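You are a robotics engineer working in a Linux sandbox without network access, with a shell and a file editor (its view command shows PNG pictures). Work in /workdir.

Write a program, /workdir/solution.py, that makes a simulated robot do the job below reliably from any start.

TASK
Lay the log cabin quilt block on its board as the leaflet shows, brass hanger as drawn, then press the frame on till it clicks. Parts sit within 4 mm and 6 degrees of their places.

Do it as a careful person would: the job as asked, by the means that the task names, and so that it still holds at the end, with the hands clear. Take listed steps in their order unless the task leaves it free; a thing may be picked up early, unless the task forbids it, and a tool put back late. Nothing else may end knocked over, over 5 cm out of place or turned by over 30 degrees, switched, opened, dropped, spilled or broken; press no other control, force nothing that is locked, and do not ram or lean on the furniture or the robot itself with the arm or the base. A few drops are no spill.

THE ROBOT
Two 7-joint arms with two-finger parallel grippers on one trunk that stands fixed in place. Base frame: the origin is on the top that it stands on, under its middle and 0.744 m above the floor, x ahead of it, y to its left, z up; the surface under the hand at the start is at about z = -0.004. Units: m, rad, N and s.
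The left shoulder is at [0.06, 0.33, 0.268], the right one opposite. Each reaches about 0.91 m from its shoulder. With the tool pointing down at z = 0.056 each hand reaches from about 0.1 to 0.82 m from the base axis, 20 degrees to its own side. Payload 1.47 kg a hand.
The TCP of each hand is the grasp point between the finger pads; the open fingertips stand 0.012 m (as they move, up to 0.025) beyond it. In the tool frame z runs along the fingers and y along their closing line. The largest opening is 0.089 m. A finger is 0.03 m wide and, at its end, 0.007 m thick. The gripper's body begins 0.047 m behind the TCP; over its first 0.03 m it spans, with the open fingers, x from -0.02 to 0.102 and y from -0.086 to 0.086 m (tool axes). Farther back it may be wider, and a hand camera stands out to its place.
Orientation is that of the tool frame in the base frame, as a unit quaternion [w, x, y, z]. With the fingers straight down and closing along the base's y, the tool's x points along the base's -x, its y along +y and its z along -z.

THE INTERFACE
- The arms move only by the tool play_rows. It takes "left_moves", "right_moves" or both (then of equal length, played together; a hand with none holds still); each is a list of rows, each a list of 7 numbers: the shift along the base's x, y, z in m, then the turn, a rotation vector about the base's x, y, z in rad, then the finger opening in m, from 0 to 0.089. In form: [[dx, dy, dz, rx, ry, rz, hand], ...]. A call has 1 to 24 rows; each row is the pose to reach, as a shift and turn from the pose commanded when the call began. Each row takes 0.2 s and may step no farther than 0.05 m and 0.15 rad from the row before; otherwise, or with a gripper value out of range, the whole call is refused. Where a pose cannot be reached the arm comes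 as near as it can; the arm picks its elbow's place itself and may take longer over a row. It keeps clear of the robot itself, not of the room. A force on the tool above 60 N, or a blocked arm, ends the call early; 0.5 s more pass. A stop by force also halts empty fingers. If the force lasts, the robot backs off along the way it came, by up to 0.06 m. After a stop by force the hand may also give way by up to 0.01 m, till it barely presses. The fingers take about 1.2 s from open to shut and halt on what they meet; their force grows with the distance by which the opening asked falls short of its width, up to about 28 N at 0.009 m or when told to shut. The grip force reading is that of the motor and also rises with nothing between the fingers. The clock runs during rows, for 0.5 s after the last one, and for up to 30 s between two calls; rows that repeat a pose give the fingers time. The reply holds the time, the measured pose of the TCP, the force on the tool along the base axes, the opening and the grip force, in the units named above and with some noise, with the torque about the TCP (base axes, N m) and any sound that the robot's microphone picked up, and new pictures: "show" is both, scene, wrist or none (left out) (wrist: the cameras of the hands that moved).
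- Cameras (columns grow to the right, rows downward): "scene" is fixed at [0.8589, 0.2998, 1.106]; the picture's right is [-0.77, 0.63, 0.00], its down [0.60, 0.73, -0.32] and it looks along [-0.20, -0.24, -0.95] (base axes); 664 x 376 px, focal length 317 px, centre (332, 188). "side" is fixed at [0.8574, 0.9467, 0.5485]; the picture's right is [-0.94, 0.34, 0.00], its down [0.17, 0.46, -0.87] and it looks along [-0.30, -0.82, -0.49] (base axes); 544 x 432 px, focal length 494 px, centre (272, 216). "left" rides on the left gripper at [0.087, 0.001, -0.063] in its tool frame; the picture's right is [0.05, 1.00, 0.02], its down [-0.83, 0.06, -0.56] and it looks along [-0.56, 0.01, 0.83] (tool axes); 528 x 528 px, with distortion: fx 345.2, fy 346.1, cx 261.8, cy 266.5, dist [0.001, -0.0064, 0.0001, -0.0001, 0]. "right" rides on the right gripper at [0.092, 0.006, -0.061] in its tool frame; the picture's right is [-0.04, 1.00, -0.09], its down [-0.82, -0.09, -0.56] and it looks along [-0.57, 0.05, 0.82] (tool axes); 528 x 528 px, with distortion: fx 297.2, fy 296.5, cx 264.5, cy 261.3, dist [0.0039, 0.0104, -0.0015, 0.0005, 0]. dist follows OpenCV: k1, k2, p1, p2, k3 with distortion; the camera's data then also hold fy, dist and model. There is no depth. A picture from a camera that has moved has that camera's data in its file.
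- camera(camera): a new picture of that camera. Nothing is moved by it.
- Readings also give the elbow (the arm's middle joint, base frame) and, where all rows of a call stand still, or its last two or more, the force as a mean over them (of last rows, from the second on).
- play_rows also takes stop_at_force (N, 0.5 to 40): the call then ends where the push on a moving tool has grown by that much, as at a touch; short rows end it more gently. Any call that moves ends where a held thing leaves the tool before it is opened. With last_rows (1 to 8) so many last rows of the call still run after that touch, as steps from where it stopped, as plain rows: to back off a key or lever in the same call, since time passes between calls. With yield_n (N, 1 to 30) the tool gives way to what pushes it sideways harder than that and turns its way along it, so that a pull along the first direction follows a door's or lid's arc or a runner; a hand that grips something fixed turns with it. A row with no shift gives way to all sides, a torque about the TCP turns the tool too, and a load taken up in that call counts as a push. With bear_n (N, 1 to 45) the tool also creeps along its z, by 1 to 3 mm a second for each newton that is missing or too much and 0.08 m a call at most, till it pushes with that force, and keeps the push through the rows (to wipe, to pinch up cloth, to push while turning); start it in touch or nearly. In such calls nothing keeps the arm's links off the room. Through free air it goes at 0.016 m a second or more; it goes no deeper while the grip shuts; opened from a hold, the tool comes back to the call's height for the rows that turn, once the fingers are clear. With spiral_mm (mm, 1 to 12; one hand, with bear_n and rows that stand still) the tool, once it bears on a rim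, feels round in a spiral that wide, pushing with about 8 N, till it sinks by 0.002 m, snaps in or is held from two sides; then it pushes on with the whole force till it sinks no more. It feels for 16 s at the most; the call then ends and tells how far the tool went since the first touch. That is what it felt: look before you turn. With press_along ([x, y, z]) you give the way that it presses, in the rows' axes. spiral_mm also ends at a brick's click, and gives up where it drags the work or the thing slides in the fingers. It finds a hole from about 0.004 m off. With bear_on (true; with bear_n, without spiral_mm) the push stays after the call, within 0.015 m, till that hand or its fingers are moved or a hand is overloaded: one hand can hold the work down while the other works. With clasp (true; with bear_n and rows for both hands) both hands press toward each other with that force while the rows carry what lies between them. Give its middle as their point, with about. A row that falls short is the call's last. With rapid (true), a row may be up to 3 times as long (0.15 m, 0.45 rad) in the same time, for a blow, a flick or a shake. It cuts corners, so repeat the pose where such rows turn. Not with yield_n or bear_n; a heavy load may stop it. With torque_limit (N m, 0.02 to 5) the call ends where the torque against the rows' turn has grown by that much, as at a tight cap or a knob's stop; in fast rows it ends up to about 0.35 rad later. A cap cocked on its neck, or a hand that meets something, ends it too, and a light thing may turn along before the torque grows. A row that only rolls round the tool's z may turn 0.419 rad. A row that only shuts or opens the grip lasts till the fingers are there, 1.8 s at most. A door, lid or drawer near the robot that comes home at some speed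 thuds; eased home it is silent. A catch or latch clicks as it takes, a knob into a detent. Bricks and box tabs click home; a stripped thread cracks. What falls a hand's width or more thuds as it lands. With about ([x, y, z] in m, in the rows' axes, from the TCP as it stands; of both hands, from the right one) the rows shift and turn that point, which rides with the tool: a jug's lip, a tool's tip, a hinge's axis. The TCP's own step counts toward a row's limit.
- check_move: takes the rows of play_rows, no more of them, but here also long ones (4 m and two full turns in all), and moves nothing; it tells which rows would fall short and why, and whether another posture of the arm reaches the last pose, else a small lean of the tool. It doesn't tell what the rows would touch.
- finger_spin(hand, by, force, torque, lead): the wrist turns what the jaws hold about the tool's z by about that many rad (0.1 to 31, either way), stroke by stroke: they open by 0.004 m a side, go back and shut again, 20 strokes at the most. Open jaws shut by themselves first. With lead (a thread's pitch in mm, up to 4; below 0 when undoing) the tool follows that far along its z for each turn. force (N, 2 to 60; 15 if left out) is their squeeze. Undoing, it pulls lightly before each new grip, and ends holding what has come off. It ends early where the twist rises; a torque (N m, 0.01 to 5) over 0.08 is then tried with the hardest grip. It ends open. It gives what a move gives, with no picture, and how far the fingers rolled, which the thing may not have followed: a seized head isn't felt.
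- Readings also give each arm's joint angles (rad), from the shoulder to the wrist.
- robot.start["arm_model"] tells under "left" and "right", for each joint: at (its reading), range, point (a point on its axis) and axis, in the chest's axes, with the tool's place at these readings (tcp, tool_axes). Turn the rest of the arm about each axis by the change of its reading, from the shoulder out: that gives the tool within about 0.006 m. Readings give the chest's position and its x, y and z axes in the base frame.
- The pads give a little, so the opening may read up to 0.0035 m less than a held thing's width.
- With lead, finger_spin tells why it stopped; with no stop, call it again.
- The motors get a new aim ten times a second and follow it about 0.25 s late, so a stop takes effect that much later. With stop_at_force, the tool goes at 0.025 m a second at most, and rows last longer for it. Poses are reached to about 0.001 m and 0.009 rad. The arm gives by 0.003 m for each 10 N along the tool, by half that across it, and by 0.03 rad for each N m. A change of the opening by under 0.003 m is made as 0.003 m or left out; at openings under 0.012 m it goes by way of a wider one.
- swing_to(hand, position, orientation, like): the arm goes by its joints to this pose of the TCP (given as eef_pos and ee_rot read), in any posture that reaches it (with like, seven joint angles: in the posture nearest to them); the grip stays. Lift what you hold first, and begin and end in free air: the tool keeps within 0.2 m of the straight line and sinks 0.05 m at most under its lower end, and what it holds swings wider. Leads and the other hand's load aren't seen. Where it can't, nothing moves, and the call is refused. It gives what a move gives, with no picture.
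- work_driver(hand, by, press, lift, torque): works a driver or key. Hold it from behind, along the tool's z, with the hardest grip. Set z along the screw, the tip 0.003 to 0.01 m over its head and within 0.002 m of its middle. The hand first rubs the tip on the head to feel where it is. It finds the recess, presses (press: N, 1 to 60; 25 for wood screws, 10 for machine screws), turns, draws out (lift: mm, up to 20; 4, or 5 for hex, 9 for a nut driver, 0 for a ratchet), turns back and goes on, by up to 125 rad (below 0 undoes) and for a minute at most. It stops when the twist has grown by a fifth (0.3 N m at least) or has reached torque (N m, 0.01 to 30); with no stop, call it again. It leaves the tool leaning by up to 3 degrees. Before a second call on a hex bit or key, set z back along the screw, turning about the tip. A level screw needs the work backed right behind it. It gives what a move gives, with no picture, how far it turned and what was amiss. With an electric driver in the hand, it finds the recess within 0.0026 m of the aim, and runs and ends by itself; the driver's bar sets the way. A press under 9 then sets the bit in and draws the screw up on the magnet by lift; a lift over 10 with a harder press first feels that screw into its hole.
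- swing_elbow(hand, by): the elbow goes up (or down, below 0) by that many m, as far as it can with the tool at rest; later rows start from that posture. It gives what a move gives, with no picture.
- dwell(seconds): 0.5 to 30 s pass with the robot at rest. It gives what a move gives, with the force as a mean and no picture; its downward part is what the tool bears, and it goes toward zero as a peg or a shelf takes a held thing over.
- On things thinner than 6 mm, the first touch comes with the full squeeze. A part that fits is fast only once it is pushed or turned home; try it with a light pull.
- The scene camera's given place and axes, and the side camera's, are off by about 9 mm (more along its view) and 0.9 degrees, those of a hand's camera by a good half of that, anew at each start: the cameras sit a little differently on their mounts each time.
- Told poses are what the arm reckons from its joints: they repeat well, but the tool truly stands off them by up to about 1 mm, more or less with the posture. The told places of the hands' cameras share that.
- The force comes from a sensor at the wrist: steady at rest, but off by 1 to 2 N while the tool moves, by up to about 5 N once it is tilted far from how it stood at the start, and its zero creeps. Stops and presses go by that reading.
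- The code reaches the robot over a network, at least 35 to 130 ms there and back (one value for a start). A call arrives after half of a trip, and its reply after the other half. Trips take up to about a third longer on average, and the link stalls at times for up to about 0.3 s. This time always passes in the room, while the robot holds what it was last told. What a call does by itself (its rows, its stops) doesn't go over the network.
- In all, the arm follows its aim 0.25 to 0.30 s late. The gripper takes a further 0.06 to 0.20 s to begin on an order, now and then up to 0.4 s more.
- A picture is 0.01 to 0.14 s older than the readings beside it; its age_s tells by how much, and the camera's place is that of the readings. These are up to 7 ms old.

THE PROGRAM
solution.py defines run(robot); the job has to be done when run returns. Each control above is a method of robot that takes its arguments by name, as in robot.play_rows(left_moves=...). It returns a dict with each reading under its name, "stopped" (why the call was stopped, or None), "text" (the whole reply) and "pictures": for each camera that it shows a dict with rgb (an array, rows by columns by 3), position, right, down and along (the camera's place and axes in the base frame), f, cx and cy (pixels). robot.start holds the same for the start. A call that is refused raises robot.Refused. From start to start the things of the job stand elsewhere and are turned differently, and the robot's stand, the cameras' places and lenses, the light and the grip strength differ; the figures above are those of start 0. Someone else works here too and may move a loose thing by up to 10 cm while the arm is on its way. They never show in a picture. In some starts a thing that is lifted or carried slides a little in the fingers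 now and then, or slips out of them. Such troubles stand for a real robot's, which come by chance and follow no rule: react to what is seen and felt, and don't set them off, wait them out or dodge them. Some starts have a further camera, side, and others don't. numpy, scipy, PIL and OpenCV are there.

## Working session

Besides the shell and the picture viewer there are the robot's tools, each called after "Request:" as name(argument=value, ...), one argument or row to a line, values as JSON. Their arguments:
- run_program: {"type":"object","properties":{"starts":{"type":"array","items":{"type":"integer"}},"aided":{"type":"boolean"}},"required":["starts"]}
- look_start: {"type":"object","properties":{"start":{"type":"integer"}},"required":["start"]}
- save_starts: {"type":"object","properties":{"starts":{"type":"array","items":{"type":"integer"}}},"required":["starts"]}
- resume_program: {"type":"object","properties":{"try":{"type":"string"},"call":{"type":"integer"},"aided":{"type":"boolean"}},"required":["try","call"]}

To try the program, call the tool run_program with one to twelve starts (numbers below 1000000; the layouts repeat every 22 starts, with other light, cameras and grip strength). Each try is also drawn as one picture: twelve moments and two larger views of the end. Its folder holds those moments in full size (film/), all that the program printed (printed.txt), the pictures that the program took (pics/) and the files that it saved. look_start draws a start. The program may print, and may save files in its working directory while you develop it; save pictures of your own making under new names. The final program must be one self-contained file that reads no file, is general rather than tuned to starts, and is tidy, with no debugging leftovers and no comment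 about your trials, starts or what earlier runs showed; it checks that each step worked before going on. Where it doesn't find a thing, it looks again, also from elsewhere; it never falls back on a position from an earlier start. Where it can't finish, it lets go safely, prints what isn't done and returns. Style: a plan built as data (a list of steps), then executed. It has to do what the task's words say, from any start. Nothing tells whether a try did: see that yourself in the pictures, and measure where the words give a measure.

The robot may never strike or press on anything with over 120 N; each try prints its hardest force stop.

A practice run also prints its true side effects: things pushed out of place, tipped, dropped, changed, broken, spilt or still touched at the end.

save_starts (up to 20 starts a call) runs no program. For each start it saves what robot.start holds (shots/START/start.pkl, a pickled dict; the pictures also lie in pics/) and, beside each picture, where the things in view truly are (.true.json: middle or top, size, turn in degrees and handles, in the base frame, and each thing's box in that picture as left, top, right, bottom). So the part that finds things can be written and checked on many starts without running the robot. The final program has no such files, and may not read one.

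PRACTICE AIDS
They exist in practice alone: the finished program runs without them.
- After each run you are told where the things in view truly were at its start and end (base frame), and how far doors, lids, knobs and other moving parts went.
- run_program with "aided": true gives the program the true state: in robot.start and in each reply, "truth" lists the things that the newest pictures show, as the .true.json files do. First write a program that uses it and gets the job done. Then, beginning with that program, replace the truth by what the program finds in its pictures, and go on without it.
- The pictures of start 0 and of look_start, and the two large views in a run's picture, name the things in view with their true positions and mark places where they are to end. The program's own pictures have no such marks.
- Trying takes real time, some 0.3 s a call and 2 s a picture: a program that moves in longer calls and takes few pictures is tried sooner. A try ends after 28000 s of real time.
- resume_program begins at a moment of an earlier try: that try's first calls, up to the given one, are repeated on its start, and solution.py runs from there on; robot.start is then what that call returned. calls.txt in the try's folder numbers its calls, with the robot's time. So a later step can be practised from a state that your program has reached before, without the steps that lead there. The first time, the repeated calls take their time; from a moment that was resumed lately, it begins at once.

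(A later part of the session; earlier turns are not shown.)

Request:
run_program(
  starts=[100,101,102,103,104,105,106,107,108,109,110],
)

```text
start 100: the program ran to its end; ended at 1450 s after 898 calls; force stops 0; side effects: none; picture: runs/035_start100/film.png
truly, at the start (base frame, m): hearth square middle [0.678, -0.218, 0.005], turned -57.0 degrees; quilt strip middle [0.589, 0.653, 0.001], turned 97.0 degrees; quilt strip middle [0.672, 0.421, 0.005], turned -115.0 degrees; quilt strip middle [0.539, -0.088, 0.005], turned 114.0 degrees; quilt strip middle [0.489, -0.23, 0.005], turned -74.0 degrees; quilt strip middle [0.677, -0.057, 0.005], turned 93.0 degrees; quilt strip middle [0.464, -0.114, 0.005], turned -69.0 degrees; quilt strip middle [0.716, -0.172, 0.005], turned -50.0 degrees; quilt strip middle [0.662, 0.537, 0.005], turned -81.0 degrees; quilt strip middle [0.557, -0.207, 0.005], turned -79.0 degrees; quilt strip middle [0.629, -0.086, 0.005], turned 98.0 degrees; quilt strip middle [0.607, 0.452, 0.005], turned -78.0 degrees; quilt strip middle [0.592, -0.146, 0.005], turned -87.0 degrees; block frame middle [0.458, 0.48, 0.009], turned -81.0 degrees; leaflet middle [0.257, -0.185, 0.125], turned 102.0 degrees; backing board middle [0.56, 0.165, 0.003], turned 120.0 degrees
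truly, at the end (base frame, m): hearth square middle [0.579, 0.168, 0.014], turned 32.0 degrees; quilt strip middle [0.561, 0.196, 0.014], turned 32.0 degrees; quilt strip middle [0.545, 0.16, 0.014], turned 122.0 degrees; quilt strip middle [0.587, 0.135, 0.014], turned -148.0 degrees; quilt strip middle [0.606, 0.185, 0.014], turned -58.0 degrees; quilt strip middle [0.55, 0.214, 0.014], turned -148.0 degrees; quilt strip middle [0.527, 0.15, 0.014], turned -58.0 degrees; quilt strip middle [0.597, 0.118, 0.014], turned -148.0 degrees; quilt strip middle [0.624, 0.196, 0.014], turned 122.0 degrees; quilt strip middle [0.538, 0.231, 0.014], turned -148.0 degrees; quilt strip middle [0.509, 0.139, 0.014], turned 122.0 degrees; quilt strip middle [0.609, 0.1, 0.014], turned 32.0 degrees; quilt strip middle [0.641, 0.208, 0.014], turned 122.0 degrees; block frame middle [0.578, 0.169, 0.017], turned -58.0 degrees; yellow t-shirt middle [0.189, 0.594, 0.024], its own corners (two of the hem, then the upper outer ends) [[0.267, 0.607, -0.006], [0.196, 0.591, -0.006], [0.13, 0.687, -0.007], [0.252, 0.524, -0.007]], the middle of its top edge [0.103, 0.608, -0.003], 20% lying open
Couldn't lay the blue 5 x 1 piece yet: it slid in the fingers
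Couldn't lay the blue 5 x 1 piece yet: it slid in the fingers
Couldn't lay the cream 3 x 1 piece yet: the board isn't where it was
The block is laid and the frame has clicked on.

start 101: the program ran to its end; ended at 1182 s after 760 calls; force stops 0; side effects: none; picture: runs/035_start101/film.png
truly, at the start (base frame, m): hearth square middle [0.624, -0.341, 0.011], turned 114.0 degrees; quilt strip middle [0.639, 0.467, 0.011], turned 94.0 degrees; quilt strip middle [0.518, -0.187, 0.011], turned 84.0 degrees; quilt strip middle [0.7, 0.28, 0.011], turned -67.0 degrees; quilt strip middle [0.472, -0.307, 0.011], turned -92.0 degrees; quilt strip middle [0.656, -0.16, 0.011], turned -90.0 degrees; quilt strip middle [0.682, -0.287, 0.011], turned -67.0 degrees; quilt strip middle [0.467, -0.176, 0.011], turned -88.0 degrees; quilt strip middle [0.662, 0.548, 0.007], turned 179.0 degrees; quilt strip middle [0.511, -0.293, 0.011], turned -89.0 degrees; quilt strip middle [0.652, 0.332, 0.011], turned 96.0 degrees; quilt strip middle [0.606, -0.216, 0.011], turned 102.0 degrees; quilt strip middle [0.567, -0.244, 0.011], turned -85.0 degrees; block frame middle [0.526, 0.348, 0.014], turned -82.0 degrees; leaflet middle [0.254, -0.249, 0.132], turned 92.0 degrees; strip tray middle [0.567, -0.244, 0.006], turned 95.0 degrees
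truly, at the end (base frame, m): hearth square middle [0.585, 0.051, 0.019], turned 73.0 degrees; quilt strip middle [0.595, 0.079, 0.019], turned -17.0 degrees; quilt strip middle [0.56, 0.069, 0.019], turned 73.0 degrees; quilt strip middle [0.567, 0.026, 0.019], turned -17.0 degrees; quilt strip middle [0.614, 0.043, 0.019], turned -107.0 degrees; quilt strip middle [0.599, 0.098, 0.019], turned 163.0 degrees; quilt strip middle [0.542, 0.075, 0.019], turned 73.0 degrees; quilt strip middle [0.563, 0.007, 0.019], turned 163.0 degrees; quilt strip middle [0.632, 0.037, 0.019], turned 73.0 degrees; quilt strip middle [0.606, 0.116, 0.019], turned 163.0 degrees; quilt strip middle [0.523, 0.081, 0.019], turned 73.0 degrees; quilt strip middle [0.557, -0.011, 0.019], turned 163.0 degrees; quilt strip middle [0.65, 0.032, 0.019], turned 73.0 degrees; block frame middle [0.585, 0.051, 0.022], turned -107.0 degrees; yellow t-shirt middle [0.241, 0.52, 0.032], its own corners (two of the hem, then the upper outer ends) [[0.32, 0.525, 0.001], [0.248, 0.516, 0.001], [0.191, 0.618, 0.001], [0.297, 0.444, 0.001]], the middle of its top edge [0.157, 0.541, 0.005], 20% lying open
The block is laid and the frame has clicked on.

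start 102: the program ran to its end; ended at 1120 s after 698 calls; force stops 0; side effects: none; picture: runs/035_start102/film.png
truly, at the start (base frame, m): hearth square middle [0.599, -0.31, 0.011], turned -74.0 degrees; quilt strip middle [0.502, 0.618, 0.007], turned -155.0 degrees; quilt strip middle [0.62, 0.327, 0.011], turned 70.0 degrees; quilt strip middle [0.493, -0.151, 0.011], turned 90.0 degrees; quilt strip middle [0.627, -0.157, 0.011], turned 106.0 degrees; quilt strip middle [0.441, -0.299, 0.011], turned 93.0 degrees; quilt strip middle [0.642, -0.301, 0.011], turned -79.0 degrees; quilt strip middle [0.425, -0.157, 0.011], turned 107.0 degrees; quilt strip middle [0.511, -0.287, 0.011], turned 126.0 degrees; quilt strip middle [0.623, 0.456, 0.011], turned 85.0 degrees; quilt strip middle [0.582, 0.389, 0.011], turned 86.0 degrees; quilt strip middle [0.592, -0.171, 0.011], turned 110.0 degrees; quilt strip middle [0.546, -0.208, 0.011], turned -86.0 degrees; block frame middle [0.458, 0.451, 0.014], turned -97.0 degrees; leaflet middle [0.253, -0.27, 0.131], turned 88.0 degrees; backing board middle [0.495, 0.048, 0.009], turned 96.0 degrees
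truly, at the end (base frame, m): hearth square middle [0.509, 0.049, 0.019], turned -84.0 degrees; quilt strip middle [0.506, 0.079, 0.019], turned -174.0 degrees; quilt strip middle [0.477, 0.055, 0.019], turned -83.0 degrees; quilt strip middle [0.503, 0.017, 0.019], turned 7.0 degrees; quilt strip middle [0.54, 0.053, 0.019], turned -83.0 degrees; quilt strip middle [0.503, 0.1, 0.019], turned -173.0 degrees; quilt strip middle [0.457, 0.053, 0.019], turned 97.0 degrees; quilt strip middle [0.505, -0.003, 0.019], turned 7.0 degrees; quilt strip middle [0.559, 0.055, 0.019], turned -83.0 degrees; quilt strip middle [0.501, 0.119, 0.019], turned 7.0 degrees; quilt strip middle [0.437, 0.051, 0.019], turned -83.0 degrees; quilt strip middle [0.507, -0.022, 0.019], turned -173.0 degrees; quilt strip middle [0.579, 0.057, 0.019], turned -83.0 degrees; block frame middle [0.509, 0.049, 0.022], turned -83.0 degrees; yellow t-shirt middle [0.204, 0.561, 0.031], its own corners (two of the hem, then the upper outer ends) [[0.283, 0.568, 0.0], [0.211, 0.557, 0.0], [0.152, 0.658, 0.0], [0.261, 0.486, 0.0]], the middle of its top edge [0.12, 0.581, 0.004], 20% lying open
Couldn't lay the blue 6 x 1 piece yet: it slid in the fingers
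Couldn't lay the pink 4 x 1 piece yet: it slid in the fingers
The block is laid and the frame has clicked on.

start 103: the program ran to its end; ended at 1127 s after 708 calls; force stops 0; side effects: none; picture: runs/035_start103/film.png
truly, at the start (base frame, m): hearth square middle [0.574, -0.306, 0.009], turned 173.0 degrees; quilt strip middle [0.524, 0.601, 0.004], turned -165.0 degrees; quilt strip middle [0.633, 0.37, 0.009], turned -64.0 degrees; quilt strip middle [0.484, -0.153, 0.009], turned 105.0 degrees; quilt strip middle [0.614, -0.112, 0.009], turned 110.0 degrees; quilt strip middle [0.444, -0.278, 0.009], turned 83.0 degrees; quilt strip middle [0.646, -0.243, 0.009], turned -95.0 degrees; quilt strip middle [0.411, -0.156, 0.009], turned -80.0 degrees; quilt strip middle [0.489, -0.263, 0.009], turned -83.0 degrees; quilt strip middle [0.617, 0.495, 0.009], turned -98.0 degrees; quilt strip middle [0.57, 0.409, 0.009], turned 97.0 degrees; quilt strip middle [0.581, -0.169, 0.009], turned 103.0 degrees; quilt strip middle [0.526, -0.19, 0.009], turned -89.0 degrees; block frame middle [0.432, 0.416, 0.012], turned -83.0 degrees; leaflet middle [0.244, -0.238, 0.129], turned 104.0 degrees; backing board middle [0.536, 0.096, 0.006], turned 127.0 degrees
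truly, at the end (base frame, m): hearth square middle [0.549, 0.101, 0.017], turned -143.0 degrees; quilt strip middle [0.529, 0.125, 0.017], turned -142.0 degrees; quilt strip middle [0.518, 0.088, 0.017], turned -51.0 degrees; quilt strip middle [0.562, 0.07, 0.017], turned -141.0 degrees; quilt strip middle [0.575, 0.119, 0.017], turned 129.0 degrees; quilt strip middle [0.517, 0.141, 0.017], turned 39.0 degrees; quilt strip middle [0.502, 0.076, 0.017], turned 129.0 degrees; quilt strip middle [0.574, 0.053, 0.017], turned 39.0 degrees; quilt strip middle [0.59, 0.132, 0.017], turned -51.0 degrees; quilt strip middle [0.504, 0.156, 0.017], turned -141.0 degrees; quilt strip middle [0.487, 0.063, 0.017], turned 129.0 degrees; quilt strip middle [0.587, 0.038, 0.017], turned -141.0 degrees; quilt strip middle [0.605, 0.145, 0.017], turned 129.0 degrees; block frame middle [0.549, 0.1, 0.02], turned -52.0 degrees; yellow t-shirt middle [0.147, 0.548, 0.028], its own corners (two of the hem, then the upper outer ends) [[0.225, 0.561, -0.002], [0.154, 0.544, -0.003], [0.088, 0.64, -0.003], [0.21, 0.477, -0.003]], the middle of its top edge [0.061, 0.561, 0.001], 20% lying open
The block is laid and the frame has clicked on.

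start 104: the program ran to its end; ended at 911 s after 582 calls; force stops 12, the hardest at 133 N; side effects: none; picture: runs/035_start104/film.png
truly, at the start (base frame, m): hearth square middle [0.566, -0.149, 0.012], turned -114.0 degrees; quilt strip middle [0.612, 0.76, 0.008], turned 18.0 degrees; quilt strip middle [0.694, 0.486, 0.012], turned 112.0 degrees; quilt strip middle [0.513, 0.026, 0.012], turned -124.0 degrees; quilt strip middle [0.657, -0.014, 0.012], turned 70.0 degrees; quilt strip middle [0.432, -0.092, 0.012], turned 85.0 degrees; quilt strip middle [0.622, -0.148, 0.012], turned -115.0 degrees; quilt strip middle [0.451, 0.039, 0.012], turned -98.0 degrees; quilt strip middle [0.475, -0.121, 0.012], turned 65.0 degrees; quilt strip middle [0.678, 0.645, 0.012], turned 93.0 degrees; quilt strip middle [0.598, -0.044, 0.012], turned -97.0 degrees; quilt strip middle [0.645, 0.531, 0.012], turned -83.0 degrees; quilt strip middle [0.543, -0.046, 0.012], turned -98.0 degrees; block frame middle [0.495, 0.562, 0.015], turned 7.0 degrees; strip tray middle [0.537, -0.059, 0.006], turned 79.0 degrees; backing board middle [0.599, 0.239, 0.009], turned 71.0 degrees
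truly, at the end (base frame, m): hearth square middle [0.653, -0.126, 0.012], turned -102.0 degrees; quilt strip middle [0.612, 0.76, 0.008], turned 18.0 degrees; quilt strip middle [0.587, 0.252, 0.019], turned -108.0 degrees; quilt strip middle [0.594, 0.209, 0.019], turned 162.0 degrees; quilt strip middle [0.64, 0.225, 0.019], turned -108.0 degrees; quilt strip middle [0.627, 0.28, 0.019], turned 162.0 degrees; quilt strip middle [0.569, 0.258, 0.019], turned 72.0 degrees; quilt strip middle [0.588, 0.191, 0.019], turned -18.0 degrees; quilt strip middle [0.658, 0.219, 0.019], turned -108.0 degrees; quilt strip middle [0.633, 0.297, 0.019], turned -18.0 degrees; quilt strip middle [0.551, 0.263, 0.019], turned 72.0 degrees; quilt strip middle [0.583, 0.173, 0.019], turned 162.0 degrees; quilt strip middle [0.675, 0.214, 0.019], turned 72.0 degrees; block frame middle [0.495, 0.562, 0.015], turned 7.0 degrees; yellow t-shirt middle [0.222, 0.717, 0.032], its own corners (two of the hem, then the upper outer ends) [[0.301, 0.725, 0.001], [0.23, 0.713, 0.001], [0.169, 0.814, 0.001], [0.28, 0.642, 0.001]], the middle of its top edge [0.138, 0.736, 0.005], 20% lying open
ter the stop); the commanded pose is now the measured one)
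Couldn't lay the cream 2 x 1 piece yet: the left arm didn't arrive (stopped in row 5 (left hand): the force on the tool passed its limit at 133 N (the readings are from after the stop); the commanded pose is now the measured one)
Couldn't lay the cream 2 x 1 piece yet: the left arm didn't arrive (stopped in row 4 (left hand): the force on the tool passed its limit at 83 N (the readings are from after the stop); the commanded pose is now the measured one)
Couldn't lay the cream 2 x 1 piece yet: the left arm didn't arrive (stopped in row 5 (left hand): the force on the tool passed its limit at 72 N (the readings are from after the stop); the commanded pose is now the measured one)
Couldn't lay the cream 2 x 1 piece yet: the left arm didn't arrive (stopped in row 4 (left hand): the force on the tool passed its limit at 72 N (the readings are from after the stop); the commanded pose is now the measured one)
Couldn't lay the cream 2 x 1 piece yet: the left arm didn't arrive (stopped in row 5 (left hand): the force on the tool passed its limit at 78 N (the readings are from after the stop); the commanded pose is now the measured one)
Couldn't lay the cream 2 x 1 piece yet: the left arm didn't arrive (stopped in row 5 (left hand): the force on the tool passed its limit at 86 N (the readings are from after the stop); the commanded pose is now the measured one)
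Couldn't lay the cream 2 x 1 piece yet: the left arm didn't arrive (stopped in row 5 (left hand): the force on the tool passed its limit at 90 N (the readings are from after the stop); the commanded pose is now the measured one)
Couldn't lay the cream 2 x 1 piece yet: the left arm didn't arrive (stopped in row 4 (left hand): the force on the tool passed its limit at 83 N (the readings are from after the stop); the commanded pose is now the measured one)
Couldn't lay the cream 2 x 1 piece yet: the left arm didn't arrive (stopped in row 6 (left hand): the force on the tool passed its limit at 81 N (the readings are from after the stop); the commanded pose is now the measured one)
Couldn't lay the cream 2 x 1 piece yet: the left arm didn't arrive (stopped in row 4 (left hand): the force on the tool passed its limit at 73 N (the readings are from after the stop); the commanded pose is now the measured one)
Not done: lay the cream 2 x 1 piece; lay the red 2 x 2 piece; check the block; set the frame on; press the frame till it clicks; take the hands clear

start 105: the program ran to its end; ended at 1089 s after 710 calls; force stops 0; side effects: none; picture: runs/035_start105/film.png
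truly, at the start (base frame, m): hearth square middle [0.593, -0.341, 0.011], turned -94.0 degrees; quilt strip middle [0.586, 0.555, 0.007], turned 38.0 degrees; quilt strip middle [0.518, -0.179, 0.011], turned 93.0 degrees; quilt strip middle [0.698, 0.29, 0.011], turned -92.0 degrees; quilt strip middle [0.656, -0.218, 0.011], turned -113.0 degrees; quilt strip middle [0.435, -0.319, 0.011], turned -107.0 degrees; quilt strip middle [0.452, -0.18, 0.011], turned 78.0 degrees; quilt strip middle [0.652, -0.341, 0.011], turned -102.0 degrees; quilt strip middle [0.704, 0.439, 0.011], turned -91.0 degrees; quilt strip middle [0.498, -0.309, 0.011], turned -101.0 degrees; quilt strip middle [0.612, -0.209, 0.011], turned -102.0 degrees; quilt strip middle [0.649, 0.329, 0.011], turned -95.0 degrees; quilt strip middle [0.561, -0.238, 0.011], turned -106.0 degrees; block frame middle [0.51, 0.383, 0.015], turned -87.0 degrees; leaflet middle [0.269, -0.282, 0.132], turned 81.0 degrees; backing board middle [0.522, 0.033, 0.009], turned 82.0 degrees
truly, at the end (base frame, m): hearth square middle [0.538, 0.027, 0.019], turned -97.0 degrees; quilt strip middle [0.542, 0.058, 0.019], turned -6.0 degrees; quilt strip middle [0.509, 0.041, 0.019], turned 84.0 degrees; quilt strip middle [0.526, -0.002, 0.019], turned -6.0 degrees; quilt strip middle [0.568, 0.025, 0.019], turned -96.0 degrees; quilt strip middle [0.544, 0.077, 0.019], turned 174.0 degrees; quilt strip middle [0.489, 0.042, 0.019], turned 84.0 degrees; quilt strip middle [0.523, -0.022, 0.019], turned 174.0 degrees; quilt strip middle [0.588, 0.022, 0.019], turned 84.0 degrees; quilt strip middle [0.546, 0.097, 0.019], turned 174.0 degrees; quilt strip middle [0.469, 0.045, 0.019], turned -96.0 degrees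; quilt strip middle [0.521, -0.041, 0.019], turned 174.0 degrees; quilt strip middle [0.607, 0.02, 0.019], turned -96.0 degrees; block frame middle [0.538, 0.027, 0.023], turned -96.0 degrees; yellow t-shirt middle [0.263, 0.547, 0.031], its own corners (two of the hem, then the upper outer ends) [[0.342, 0.549, 0.001], [0.27, 0.542, 0.001], [0.217, 0.647, 0.0], [0.315, 0.468, 0.0]], the middle of its top edge [0.18, 0.572, 0.004], 20% lying open
Couldn't lay the blue 5 x 1 piece yet: it slid in the fingers
Couldn't lay the red 2 x 2 piece yet: nothing was felt there
The block is laid and the frame has clicked on.

start 106: the program ran to its end; ended at 1200 s after 775 calls; force stops 0; side effects: none; picture: runs/035_start106/film.png
truly, at the start (base frame, m): hearth square middle [0.577, -0.162, 0.005], turned -116.0 degrees; quilt strip middle [0.542, 0.613, 0.005], turned 99.0 degrees; quilt strip middle [0.462, -0.008, 0.005], turned -76.0 degrees; quilt strip middle [0.571, 0.446, 0.005], turned 90.0 degrees; quilt strip middle [0.401, -0.138, 0.005], turned -93.0 degrees; quilt strip middle [0.619, -0.016, 0.005], turned 90.0 degrees; quilt strip middle [0.426, -0.025, 0.005], turned 98.0 degrees; quilt strip middle [0.636, -0.127, 0.005], turned 81.0 degrees; quilt strip middle [0.474, -0.12, 0.005], turned -94.0 degrees; quilt strip middle [0.584, 0.563, 0.005], turned -84.0 degrees; quilt strip middle [0.561, -0.043, 0.005], turned -84.0 degrees; quilt strip middle [0.53, 0.496, 0.005], turned -89.0 degrees; quilt strip middle [0.524, -0.079, 0.005], turned -89.0 degrees; block frame middle [0.405, 0.532, 0.008], turned -89.0 degrees; strip tray middle [0.524, -0.079, -0.002], turned 91.0 degrees; leaflet middle [0.249, -0.178, 0.124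], turned 95.0 degrees
truly, at the end (base frame, m): hearth square middle [0.519, 0.236, 0.013], turned 19.0 degrees; quilt strip middle [0.507, 0.267, 0.013], turned 19.0 degrees; quilt strip middle [0.483, 0.235, 0.013], turned -71.0 degrees; quilt strip middle [0.519, 0.202, 0.013], turned 19.0 degrees; quilt strip middle [0.549, 0.246, 0.013], turned -71.0 degrees; quilt strip middle [0.501, 0.287, 0.013], turned -161.0 degrees; quilt strip middle [0.464, 0.228, 0.013], turned 109.0 degrees; quilt strip middle [0.526, 0.182, 0.013], turned -161.0 degrees; quilt strip middle [0.569, 0.253, 0.013], turned -71.0 degrees; quilt strip middle [0.494, 0.307, 0.013], turned -161.0 degrees; quilt strip middle [0.444, 0.222, 0.013], turned -71.0 degrees; quilt strip middle [0.532, 0.162, 0.013], turned -161.0 degrees; quilt strip middle [0.588, 0.26, 0.013], turned -71.0 degrees; block frame middle [0.518, 0.236, 0.017], turned -71.0 degrees; yellow t-shirt middle [0.143, 0.664, 0.024], its own corners (two of the hem, then the upper outer ends) [[0.221, 0.675, -0.007], [0.15, 0.661, -0.007], [0.086, 0.759, -0.007], [0.203, 0.592, -0.007]], the middle of its top edge [0.057, 0.68, -0.003], 20% lying open; frame tray middle [0.452, 0.533, -0.002], turned 91.0 degrees
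Couldn't lay the purple 7 x 1 piece yet: the fingers had no room beside it
Couldn't lay the purple 7 x 1 piece yet: it slid in the fingers
Couldn't lay the blue 5 x 1 piece yet: it slid in the fingers
The block is laid and the frame has clicked on.

start 107: the program ran to its end; ended at 1131 s after 741 calls; force stops 0; side effects: none; picture: runs/035_start107/film.png
truly, at the start (base frame, m): hearth square middle [0.281, -0.669, 0.008], turned -96.0 degrees; quilt strip middle [0.346, 0.273, 0.005], turned -179.0 degrees; quilt strip middle [0.221, -0.486, 0.008], turned -91.0 degrees; quilt strip middle [0.345, 0.023, 0.009], turned -88.0 degrees; quilt strip middle [0.351, -0.481, 0.008], turned 83.0 degrees; quilt strip middle [0.145, -0.601, 0.008], turned 93.0 degrees; quilt strip middle [0.165, -0.482, 0.008], turned -66.0 degrees; quilt strip middle [0.344, -0.643, 0.008], turned 75.0 degrees; quilt strip middle [0.207, -0.595, 0.008], turned 78.0 degrees; quilt strip middle [0.329, 0.142, 0.009], turned -66.0 degrees; quilt strip middle [0.295, -0.51, 0.008], turned 83.0 degrees; quilt strip middle [0.297, 0.063, 0.009], turned -81.0 degrees; quilt strip middle [0.252, -0.554, 0.008], turned -97.0 degrees; block frame middle [0.16, 0.086, 0.012], turned -86.0 degrees; backing board middle [0.291, -0.215, 0.007], turned 125.0 degrees; leaflet middle [-0.077, -0.618, 0.13], turned 88.0 degrees
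truly, at the end (base frame, m): hearth square middle [0.305, -0.207, 0.016], turned -54.0 degrees; quilt strip middle [0.289, -0.184, 0.016], turned -144.0 degrees; quilt strip middle [0.276, -0.218, 0.016], turned -54.0 degrees; quilt strip middle [0.315, -0.236, 0.016], turned -144.0 degrees; quilt strip middle [0.328, -0.191, 0.016], turned 126.0 degrees; quilt strip middle [0.277, -0.17, 0.016], turned -144.0 degrees; quilt strip middle [0.261, -0.229, 0.016], turned -54.0 degrees; quilt strip middle [0.326, -0.251, 0.016], turned -144.0 degrees; quilt strip middle [0.343, -0.18, 0.016], turned 126.0 degrees; quilt strip middle [0.266, -0.155, 0.016], turned 36.0 degrees; quilt strip middle [0.246, -0.24, 0.016], turned 126.0 degrees; quilt strip middle [0.336, -0.267, 0.016], turned -144.0 degrees; quilt strip middle [0.358, -0.169, 0.016], turned -54.0 degrees; block frame middle [0.305, -0.208, 0.019], turned -54.0 degrees; strip tray middle [0.252, -0.554, 0.003], turned 83.0 degrees
Couldn't lay the blue 6 x 1 piece yet: it slid in the fingers
Couldn't lay the pink 5 x 1 piece yet: it isn't under the fingers
Couldn't set the frame on yet: the left arm didn't arrive (stopped in row 3 (left hand): the held thing left the tool; the commanded pose is now the measured one)
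Couldn't set the frame on yet: the left arm didn't arrive (stopped in row 16 (left hand): the held thing left the tool; the commanded pose is now the measured one)
The block is laid and the frame has clicked on.

start 108: the program ran to its end; ended at 1207 s after 746 calls; force stops 0; side effects: none; picture: runs/035_start108/film.png
truly, at the start (base frame, m): hearth square middle [0.563, -0.401, 0.011], turned 172.0 degrees; quilt strip middle [0.644, 0.512, 0.007], turned -42.0 degrees; quilt strip middle [0.7, 0.24, 0.011], turned -122.0 degrees; quilt strip middle [0.52, -0.227, 0.011], turned 73.0 degrees; quilt strip middle [0.421, -0.318, 0.011], turned -91.0 degrees; quilt strip middle [0.653, -0.239, 0.011], turned -94.0 degrees; quilt strip middle [0.637, -0.39, 0.016], turned 59.0 degrees; quilt strip middle [0.469, -0.209, 0.011], turned -118.0 degrees; quilt strip middle [0.488, -0.324, 0.011], turned -94.0 degrees; quilt strip middle [0.687, 0.396, 0.011], turned -87.0 degrees; quilt strip middle [0.623, 0.264, 0.011], turned 84.0 degrees; quilt strip middle [0.586, -0.292, 0.011], turned 70.0 degrees; quilt strip middle [0.538, -0.294, 0.011], turned -104.0 degrees; block frame middle [0.489, 0.335, 0.014], turned -93.0 degrees; leaflet middle [0.258, -0.217, 0.132], turned 85.0 degrees; strip tray middle [0.538, -0.294, 0.005], turned 76.0 degrees
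truly, at the end (base frame, m): hearth square middle [0.584, 0.015, 0.019], turned 168.0 degrees; quilt strip middle [0.589, 0.044, 0.019], turned -12.0 degrees; quilt strip middle [0.557, 0.03, 0.019], turned 78.0 degrees; quilt strip middle [0.569, -0.012, 0.019], turned -12.0 degrees; quilt strip middle [0.612, 0.01, 0.019], turned -102.0 degrees; quilt strip middle [0.593, 0.063, 0.019], turned 168.0 degrees; quilt strip middle [0.538, 0.035, 0.019], turned 78.0 degrees; quilt strip middle [0.564, -0.03, 0.019], turned 168.0 degrees; quilt strip middle [0.631, 0.006, 0.019], turned -102.0 degrees; quilt strip middle [0.597, 0.081, 0.019], turned 168.0 degrees; quilt strip middle [0.52, 0.038, 0.019], turned -102.0 degrees; quilt strip middle [0.56, -0.048, 0.019], turned -12.0 degrees; quilt strip middle [0.649, 0.001, 0.019], turned -102.0 degrees; block frame middle [0.583, 0.015, 0.022], turned -102.0 degrees; yellow t-shirt middle [0.255, 0.503, 0.031], its own corners (two of the hem, then the upper outer ends) [[0.335, 0.503, 0.001], [0.262, 0.499, 0.001], [0.212, 0.604, 0.0], [0.305, 0.423, 0.0]], the middle of its top edge [0.173, 0.531, 0.004], 20% lying open
Couldn't lay the teal 3 x 1 piece yet: it slid in the fingers
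Couldn't lay the cream 3 x 1 piece yet: it slid in the fingers
Couldn't lay the red 2 x 2 piece yet: it slid in the fingers
The block is laid and the frame has clicked on.

start 109: the program ran to its end; ended at 1176 s after 762 calls; force stops 0; side effects: none; picture: runs/035_start109/film.png
truly, at the start (base frame, m): hearth square middle [0.653, -0.177, 0.003], turned -82.0 degrees; quilt strip middle [0.591, 0.765, -0.001], turned 16.0 degrees; quilt strip middle [0.626, 0.462, 0.003], turned -79.0 degrees; quilt strip middle [0.508, -0.024, 0.003], turned 101.0 degrees; quilt strip middle [0.67, -0.024, 0.003], turned -90.0 degrees; quilt strip middle [0.502, -0.188, 0.003], turned -68.0 degrees; quilt strip middle [0.701, -0.127, 0.003], turned 117.0 degrees; quilt strip middle [0.46, -0.034, 0.003], turned -80.0 degrees; quilt strip middle [0.596, 0.633, 0.003], turned 112.0 degrees; quilt strip middle [0.556, -0.12, 0.003], turned -68.0 degrees; quilt strip middle [0.567, 0.5, 0.003], turned 82.0 degrees; quilt strip middle [0.624, -0.036, 0.003], turned 100.0 degrees; quilt strip middle [0.595, -0.064, 0.003], turned -81.0 degrees; block frame middle [0.432, 0.551, 0.006], turned -86.0 degrees; leaflet middle [0.253, -0.171, 0.124], turned 86.0 degrees; strip tray middle [0.583, -0.084, -0.003], turned 99.0 degrees
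truly, at the end (base frame, m): hearth square middle [0.483, 0.224, 0.011], turned -31.0 degrees; quilt strip middle [0.499, 0.251, 0.011], turned -31.0 degrees; quilt strip middle [0.462, 0.25, 0.011], turned 59.0 degrees; quilt strip middle [0.459, 0.204, 0.011], turned 149.0 degrees; quilt strip middle [0.508, 0.209, 0.011], turned 59.0 degrees; quilt strip middle [0.508, 0.268, 0.011], turned -31.0 degrees; quilt strip middle [0.445, 0.259, 0.011], turned -121.0 degrees; quilt strip middle [0.449, 0.188, 0.011], turned -31.0 degrees; quilt strip middle [0.525, 0.2, 0.011], turned -121.0 degrees; quilt strip middle [0.519, 0.284, 0.011], turned -31.0 degrees; quilt strip middle [0.428, 0.269, 0.011], turned 59.0 degrees; quilt strip middle [0.439, 0.171, 0.011], turned -31.0 degrees; quilt strip middle [0.541, 0.19, 0.011], turned 59.0 degrees; block frame middle [0.482, 0.225, 0.014], turned -121.0 degrees; yellow t-shirt middle [0.17, 0.664, 0.023], its own corners (two of the hem, then the upper outer ends) [[0.248, 0.678, -0.008], [0.178, 0.661, -0.008], [0.109, 0.756, -0.008], [0.234, 0.595, -0.008]], the middle of its top edge [0.084, 0.676, -0.004], 20% lying open
The block is laid and the frame has clicked on.

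start 110: the program ran to its end; ended at 1047 s after 653 calls; force stops 0; side effects: none; picture: runs/035_start110/film.png
truly, at the start (base frame, m): hearth square middle [0.629, -0.373, 0.009], turned 26.0 degrees; quilt strip middle [0.536, 0.537, 0.005], turned -121.0 degrees; quilt strip middle [0.636, 0.264, 0.008], turned 119.0 degrees; quilt strip middle [0.522, -0.21, 0.009], turned -82.0 degrees; quilt strip middle [0.683, -0.257, 0.009], turned -101.0 degrees; quilt strip middle [0.457, -0.383, 0.009], turned 87.0 degrees; quilt strip middle [0.695, -0.376, 0.009], turned -68.0 degrees; quilt strip middle [0.447, -0.23, 0.009], turned 99.0 degrees; quilt strip middle [0.523, -0.334, 0.009], turned -88.0 degrees; quilt strip middle [0.633, 0.384, 0.008], turned -83.0 degrees; quilt strip middle [0.628, -0.253, 0.009], turned -88.0 degrees; quilt strip middle [0.587, 0.298, 0.008], turned -97.0 degrees; quilt strip middle [0.562, -0.308, 0.009], turned -91.0 degrees; block frame middle [0.444, 0.367, 0.012], turned -94.0 degrees; leaflet middle [0.25, -0.281, 0.129], turned 99.0 degrees; backing board middle [0.501, 0.002, 0.007], turned 93.0 degrees
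truly, at the end (base frame, m): hearth square middle [0.515, 0.004, 0.017], turned 4.0 degrees; quilt strip middle [0.512, 0.037, 0.017], turned -176.0 degrees; quilt strip middle [0.48, 0.012, 0.017], turned 94.0 degrees; quilt strip middle [0.505, -0.029, 0.017], turned -176.0 degrees; quilt strip middle [0.547, 0.007, 0.017], turned -86.0 degrees; quilt strip middle [0.51, 0.058, 0.017], turned -176.0 degrees; quilt strip middle [0.46, 0.012, 0.017], turned 94.0 degrees; quilt strip middle [0.507, -0.05, 0.017], turned 4.0 degrees; quilt strip middle [0.567, 0.008, 0.017], turned 94.0 degrees; quilt strip middle [0.51, 0.079, 0.017], turned 4.0 degrees; quilt strip middle [0.439, 0.01, 0.017], turned -86.0 degrees; quilt strip middle [0.508, -0.071, 0.017], turned -176.0 degrees; quilt strip middle [0.588, 0.009, 0.017], turned -86.0 degrees; block frame middle [0.514, 0.004, 0.021], turned -86.0 degrees; yellow t-shirt middle [0.191, 0.472, 0.028], its own corners (two of the hem, then the upper outer ends) [[0.27, 0.484, -0.002], [0.199, 0.468, -0.002], [0.133, 0.565, -0.003], [0.253, 0.4, -0.003]], the middle of its top edge [0.106, 0.486, 0.001], 20% lying open
The block is laid and the frame has clicked on.
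```

```bash
cd /workdir && cat runs/035_start104/printed.txt | cut -c1-250 | head -20; ls runs/035_start104; tail -110 runs/035_start104/calls.txt | cut -c1-220
```

```text
Couldn't lay the purple 8 x 1 piece yet: it slid in the fingers
Couldn't lay the cream 2 x 1 piece yet: the left arm didn't arrive (stopped in row 5 (left hand): the force on the tool passed its limit at 125 N (the readings are from after the stop); the commanded pose is now the measured one)
Couldn't lay the cream 2 x 1 piece yet: the left arm didn't arrive (stopped in row 4 (left hand): the force on the tool passed its limit at 74 N (the readings are from after the stop); the commanded pose is now the measured one)
Couldn't lay the cream 2 x 1 piece yet: the left arm didn't arrive (stopped in row 5 (left hand): the force on the tool passed its limit at 133 N (the readings are from after the stop); the commanded pose is now the measured one)
Couldn't lay the cream 2 x 1 piece yet: the left arm didn't arrive (stopped in row 4 (left hand): the force on the tool passed its limit at 83 N (the readings are from after the stop); the commanded pose is now the measured one)
Couldn't lay the cream 2 x 1 piece yet: the left arm didn't arrive (stopped in row 5 (left hand): the force on the tool passed its limit at 72 N (the readings are from after the stop); the commanded pose is now the measured one)
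Couldn't lay the cream 2 x 1 piece yet: the left arm didn't arrive (stopped in row 4 (left hand): the force on the tool passed its limit at 72 N (the readings are from after the stop); the commanded pose is now the measured one)
Couldn't lay the cream 2 x 1 piece yet: the left arm didn't arrive (stopped in row 5 (left hand): the force on the tool passed its limit at 78 N (the readings are from after the stop); the commanded pose is now the measured one)
Couldn't lay the cream 2 x 1 piece yet: the left arm didn't arrive (stopped in row 5 (left hand): the force on the tool passed its limit at 86 N (the readings are from after the stop); the commanded pose is now the measured one)
Couldn't lay the cream 2 x 1 piece yet: the left arm didn't arrive (stopped in row 5 (left hand): the force on the tool passed its limit at 90 N (the readings are from after the stop); the commanded pose is now the measured one)
Couldn't lay the cream 2 x 1 piece yet: the left arm didn't arrive (stopped in row 4 (left hand): the force on the tool passed its limit at 83 N (the readings are from after the stop); the commanded pose is now the measured one)
Couldn't lay the cream 2 x 1 piece yet: the left arm didn't arrive (stopped in row 6 (left hand): the force on the tool passed its limit at 81 N (the readings are from after the stop); the commanded pose is now the measured one)
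Couldn't lay the cream 2 x 1 piece yet: the left arm didn't arrive (stopped in row 4 (left hand): the force on the tool passed its limit at 73 N (the readings are from after the stop); the commanded pose is now the measured one)
Not done: lay the cream 2 x 1 piece; lay the red 2 x 2 piece; check the block; set the frame on; press the frame till it clicks; take the hands clear
calls.txt
film
film.png
pics
printed.txt
solution.py
473 758.2 s play_rows
474 759.2 s play_rows
475 760.0 s play_rows
476 761.4 s play_rows
477 761.5 s camera
478 763.4 s play_rows
479 765.2 s swing_to
480 767.2 s play_rows
481 767.3 s camera
482 769.6 s play_rows
483 772.1 s play_rows
484 772.9 s play_rows
485 776.4 s play_rows
486 777.2 s play_rows
487 779.0 s play_rows
488 779.2 s camera
489 780.3 s play_rows
490 781.7 s play_rows
491 783.5 s play_rows
492 783.6 s camera
493 785.1 s play_rows
494 788.0 s play_rows
495 788.1 s camera
496 789.4 s play_rows
497 789.5 s camera
498 790.4 s play_rows
499 791.4 s play_rows
500 793.1 s play_rows
501 794.0 s play_rows
502 796.3 s play_rows
503 797.3 s play_rows
504 799.1 s play_rows
505 800.5 s play_rows
506 801.7 s play_rows
507 802.5 s play_rows
508 804.1 s play_rows
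509 805.9 s play_rows
510 807.1 s play_rows
511 808.8 s play_rows
512 809.6 s play_rows
513 810.4 s play_rows
514 811.8 s play_rows
515 811.9 s camera
516 813.9 s play_rows
517 816.3 s swing_to
518 818.5 s play_rows
519 818.6 s camera
520 821.2 s play_rows
521 823.6 s play_rows
522 824.5 s play_rows
523 828.0 s play_rows
524 828.8 s play_rows
525 830.4 s play_rows
526 830.5 s camera
527 831.6 s play_rows
528 833.0 s play_rows
529 835.1 s play_rows
530 835.2 s camera
531 836.5 s play_rows
532 841.1 s play_rows
533 841.2 s camera
534 842.3 s play_rows
535 842.5 s camera
536 843.3 s play_rows
537 844.3 s play_rows
538 846.1 s play_rows
539 847.1 s play_rows
540 849.4 s play_rows
541 850.5 s play_rows
542 852.3 s play_rows
543 853.7 s play_rows
544 854.9 s play_rows
545 855.7 s play_rows
546 857.5 s play_rows
547 859.3 s play_rows
548 860.5 s play_rows
549 862.1 s play_rows
550 863.0 s play_rows
551 863.8 s play_rows
552 865.2 s play_rows
553 865.3 s camera
554 867.4 s play_rows
555 869.4 s swing_to
556 870.9 s play_rows
557 872.5 s play_rows
558 873.8 s play_rows
559 875.4 s play_rows
560 876.8 s play_rows
561 878.4 s play_rows
562 879.8 s play_rows
563 881.4 s play_rows
564 882.9 s play_rows
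565 884.5 s play_rows
566 885.8 s play_rows
567 887.5 s play_rows
568 889.0 s play_rows
569 890.6 s play_rows
570 892.0 s play_rows
571 893.6 s play_rows
572 895.1 s play_rows
573 896.7 s play_rows
574 898.0 s play_rows
575 899.6 s play_rows
576 901.4 s play_rows
577 903.0 s play_rows
578 904.3 s play_rows
579 905.9 s play_rows
580 907.3 s play_rows
581 908.9 s swing_to
582 910.6 s swing_to
```

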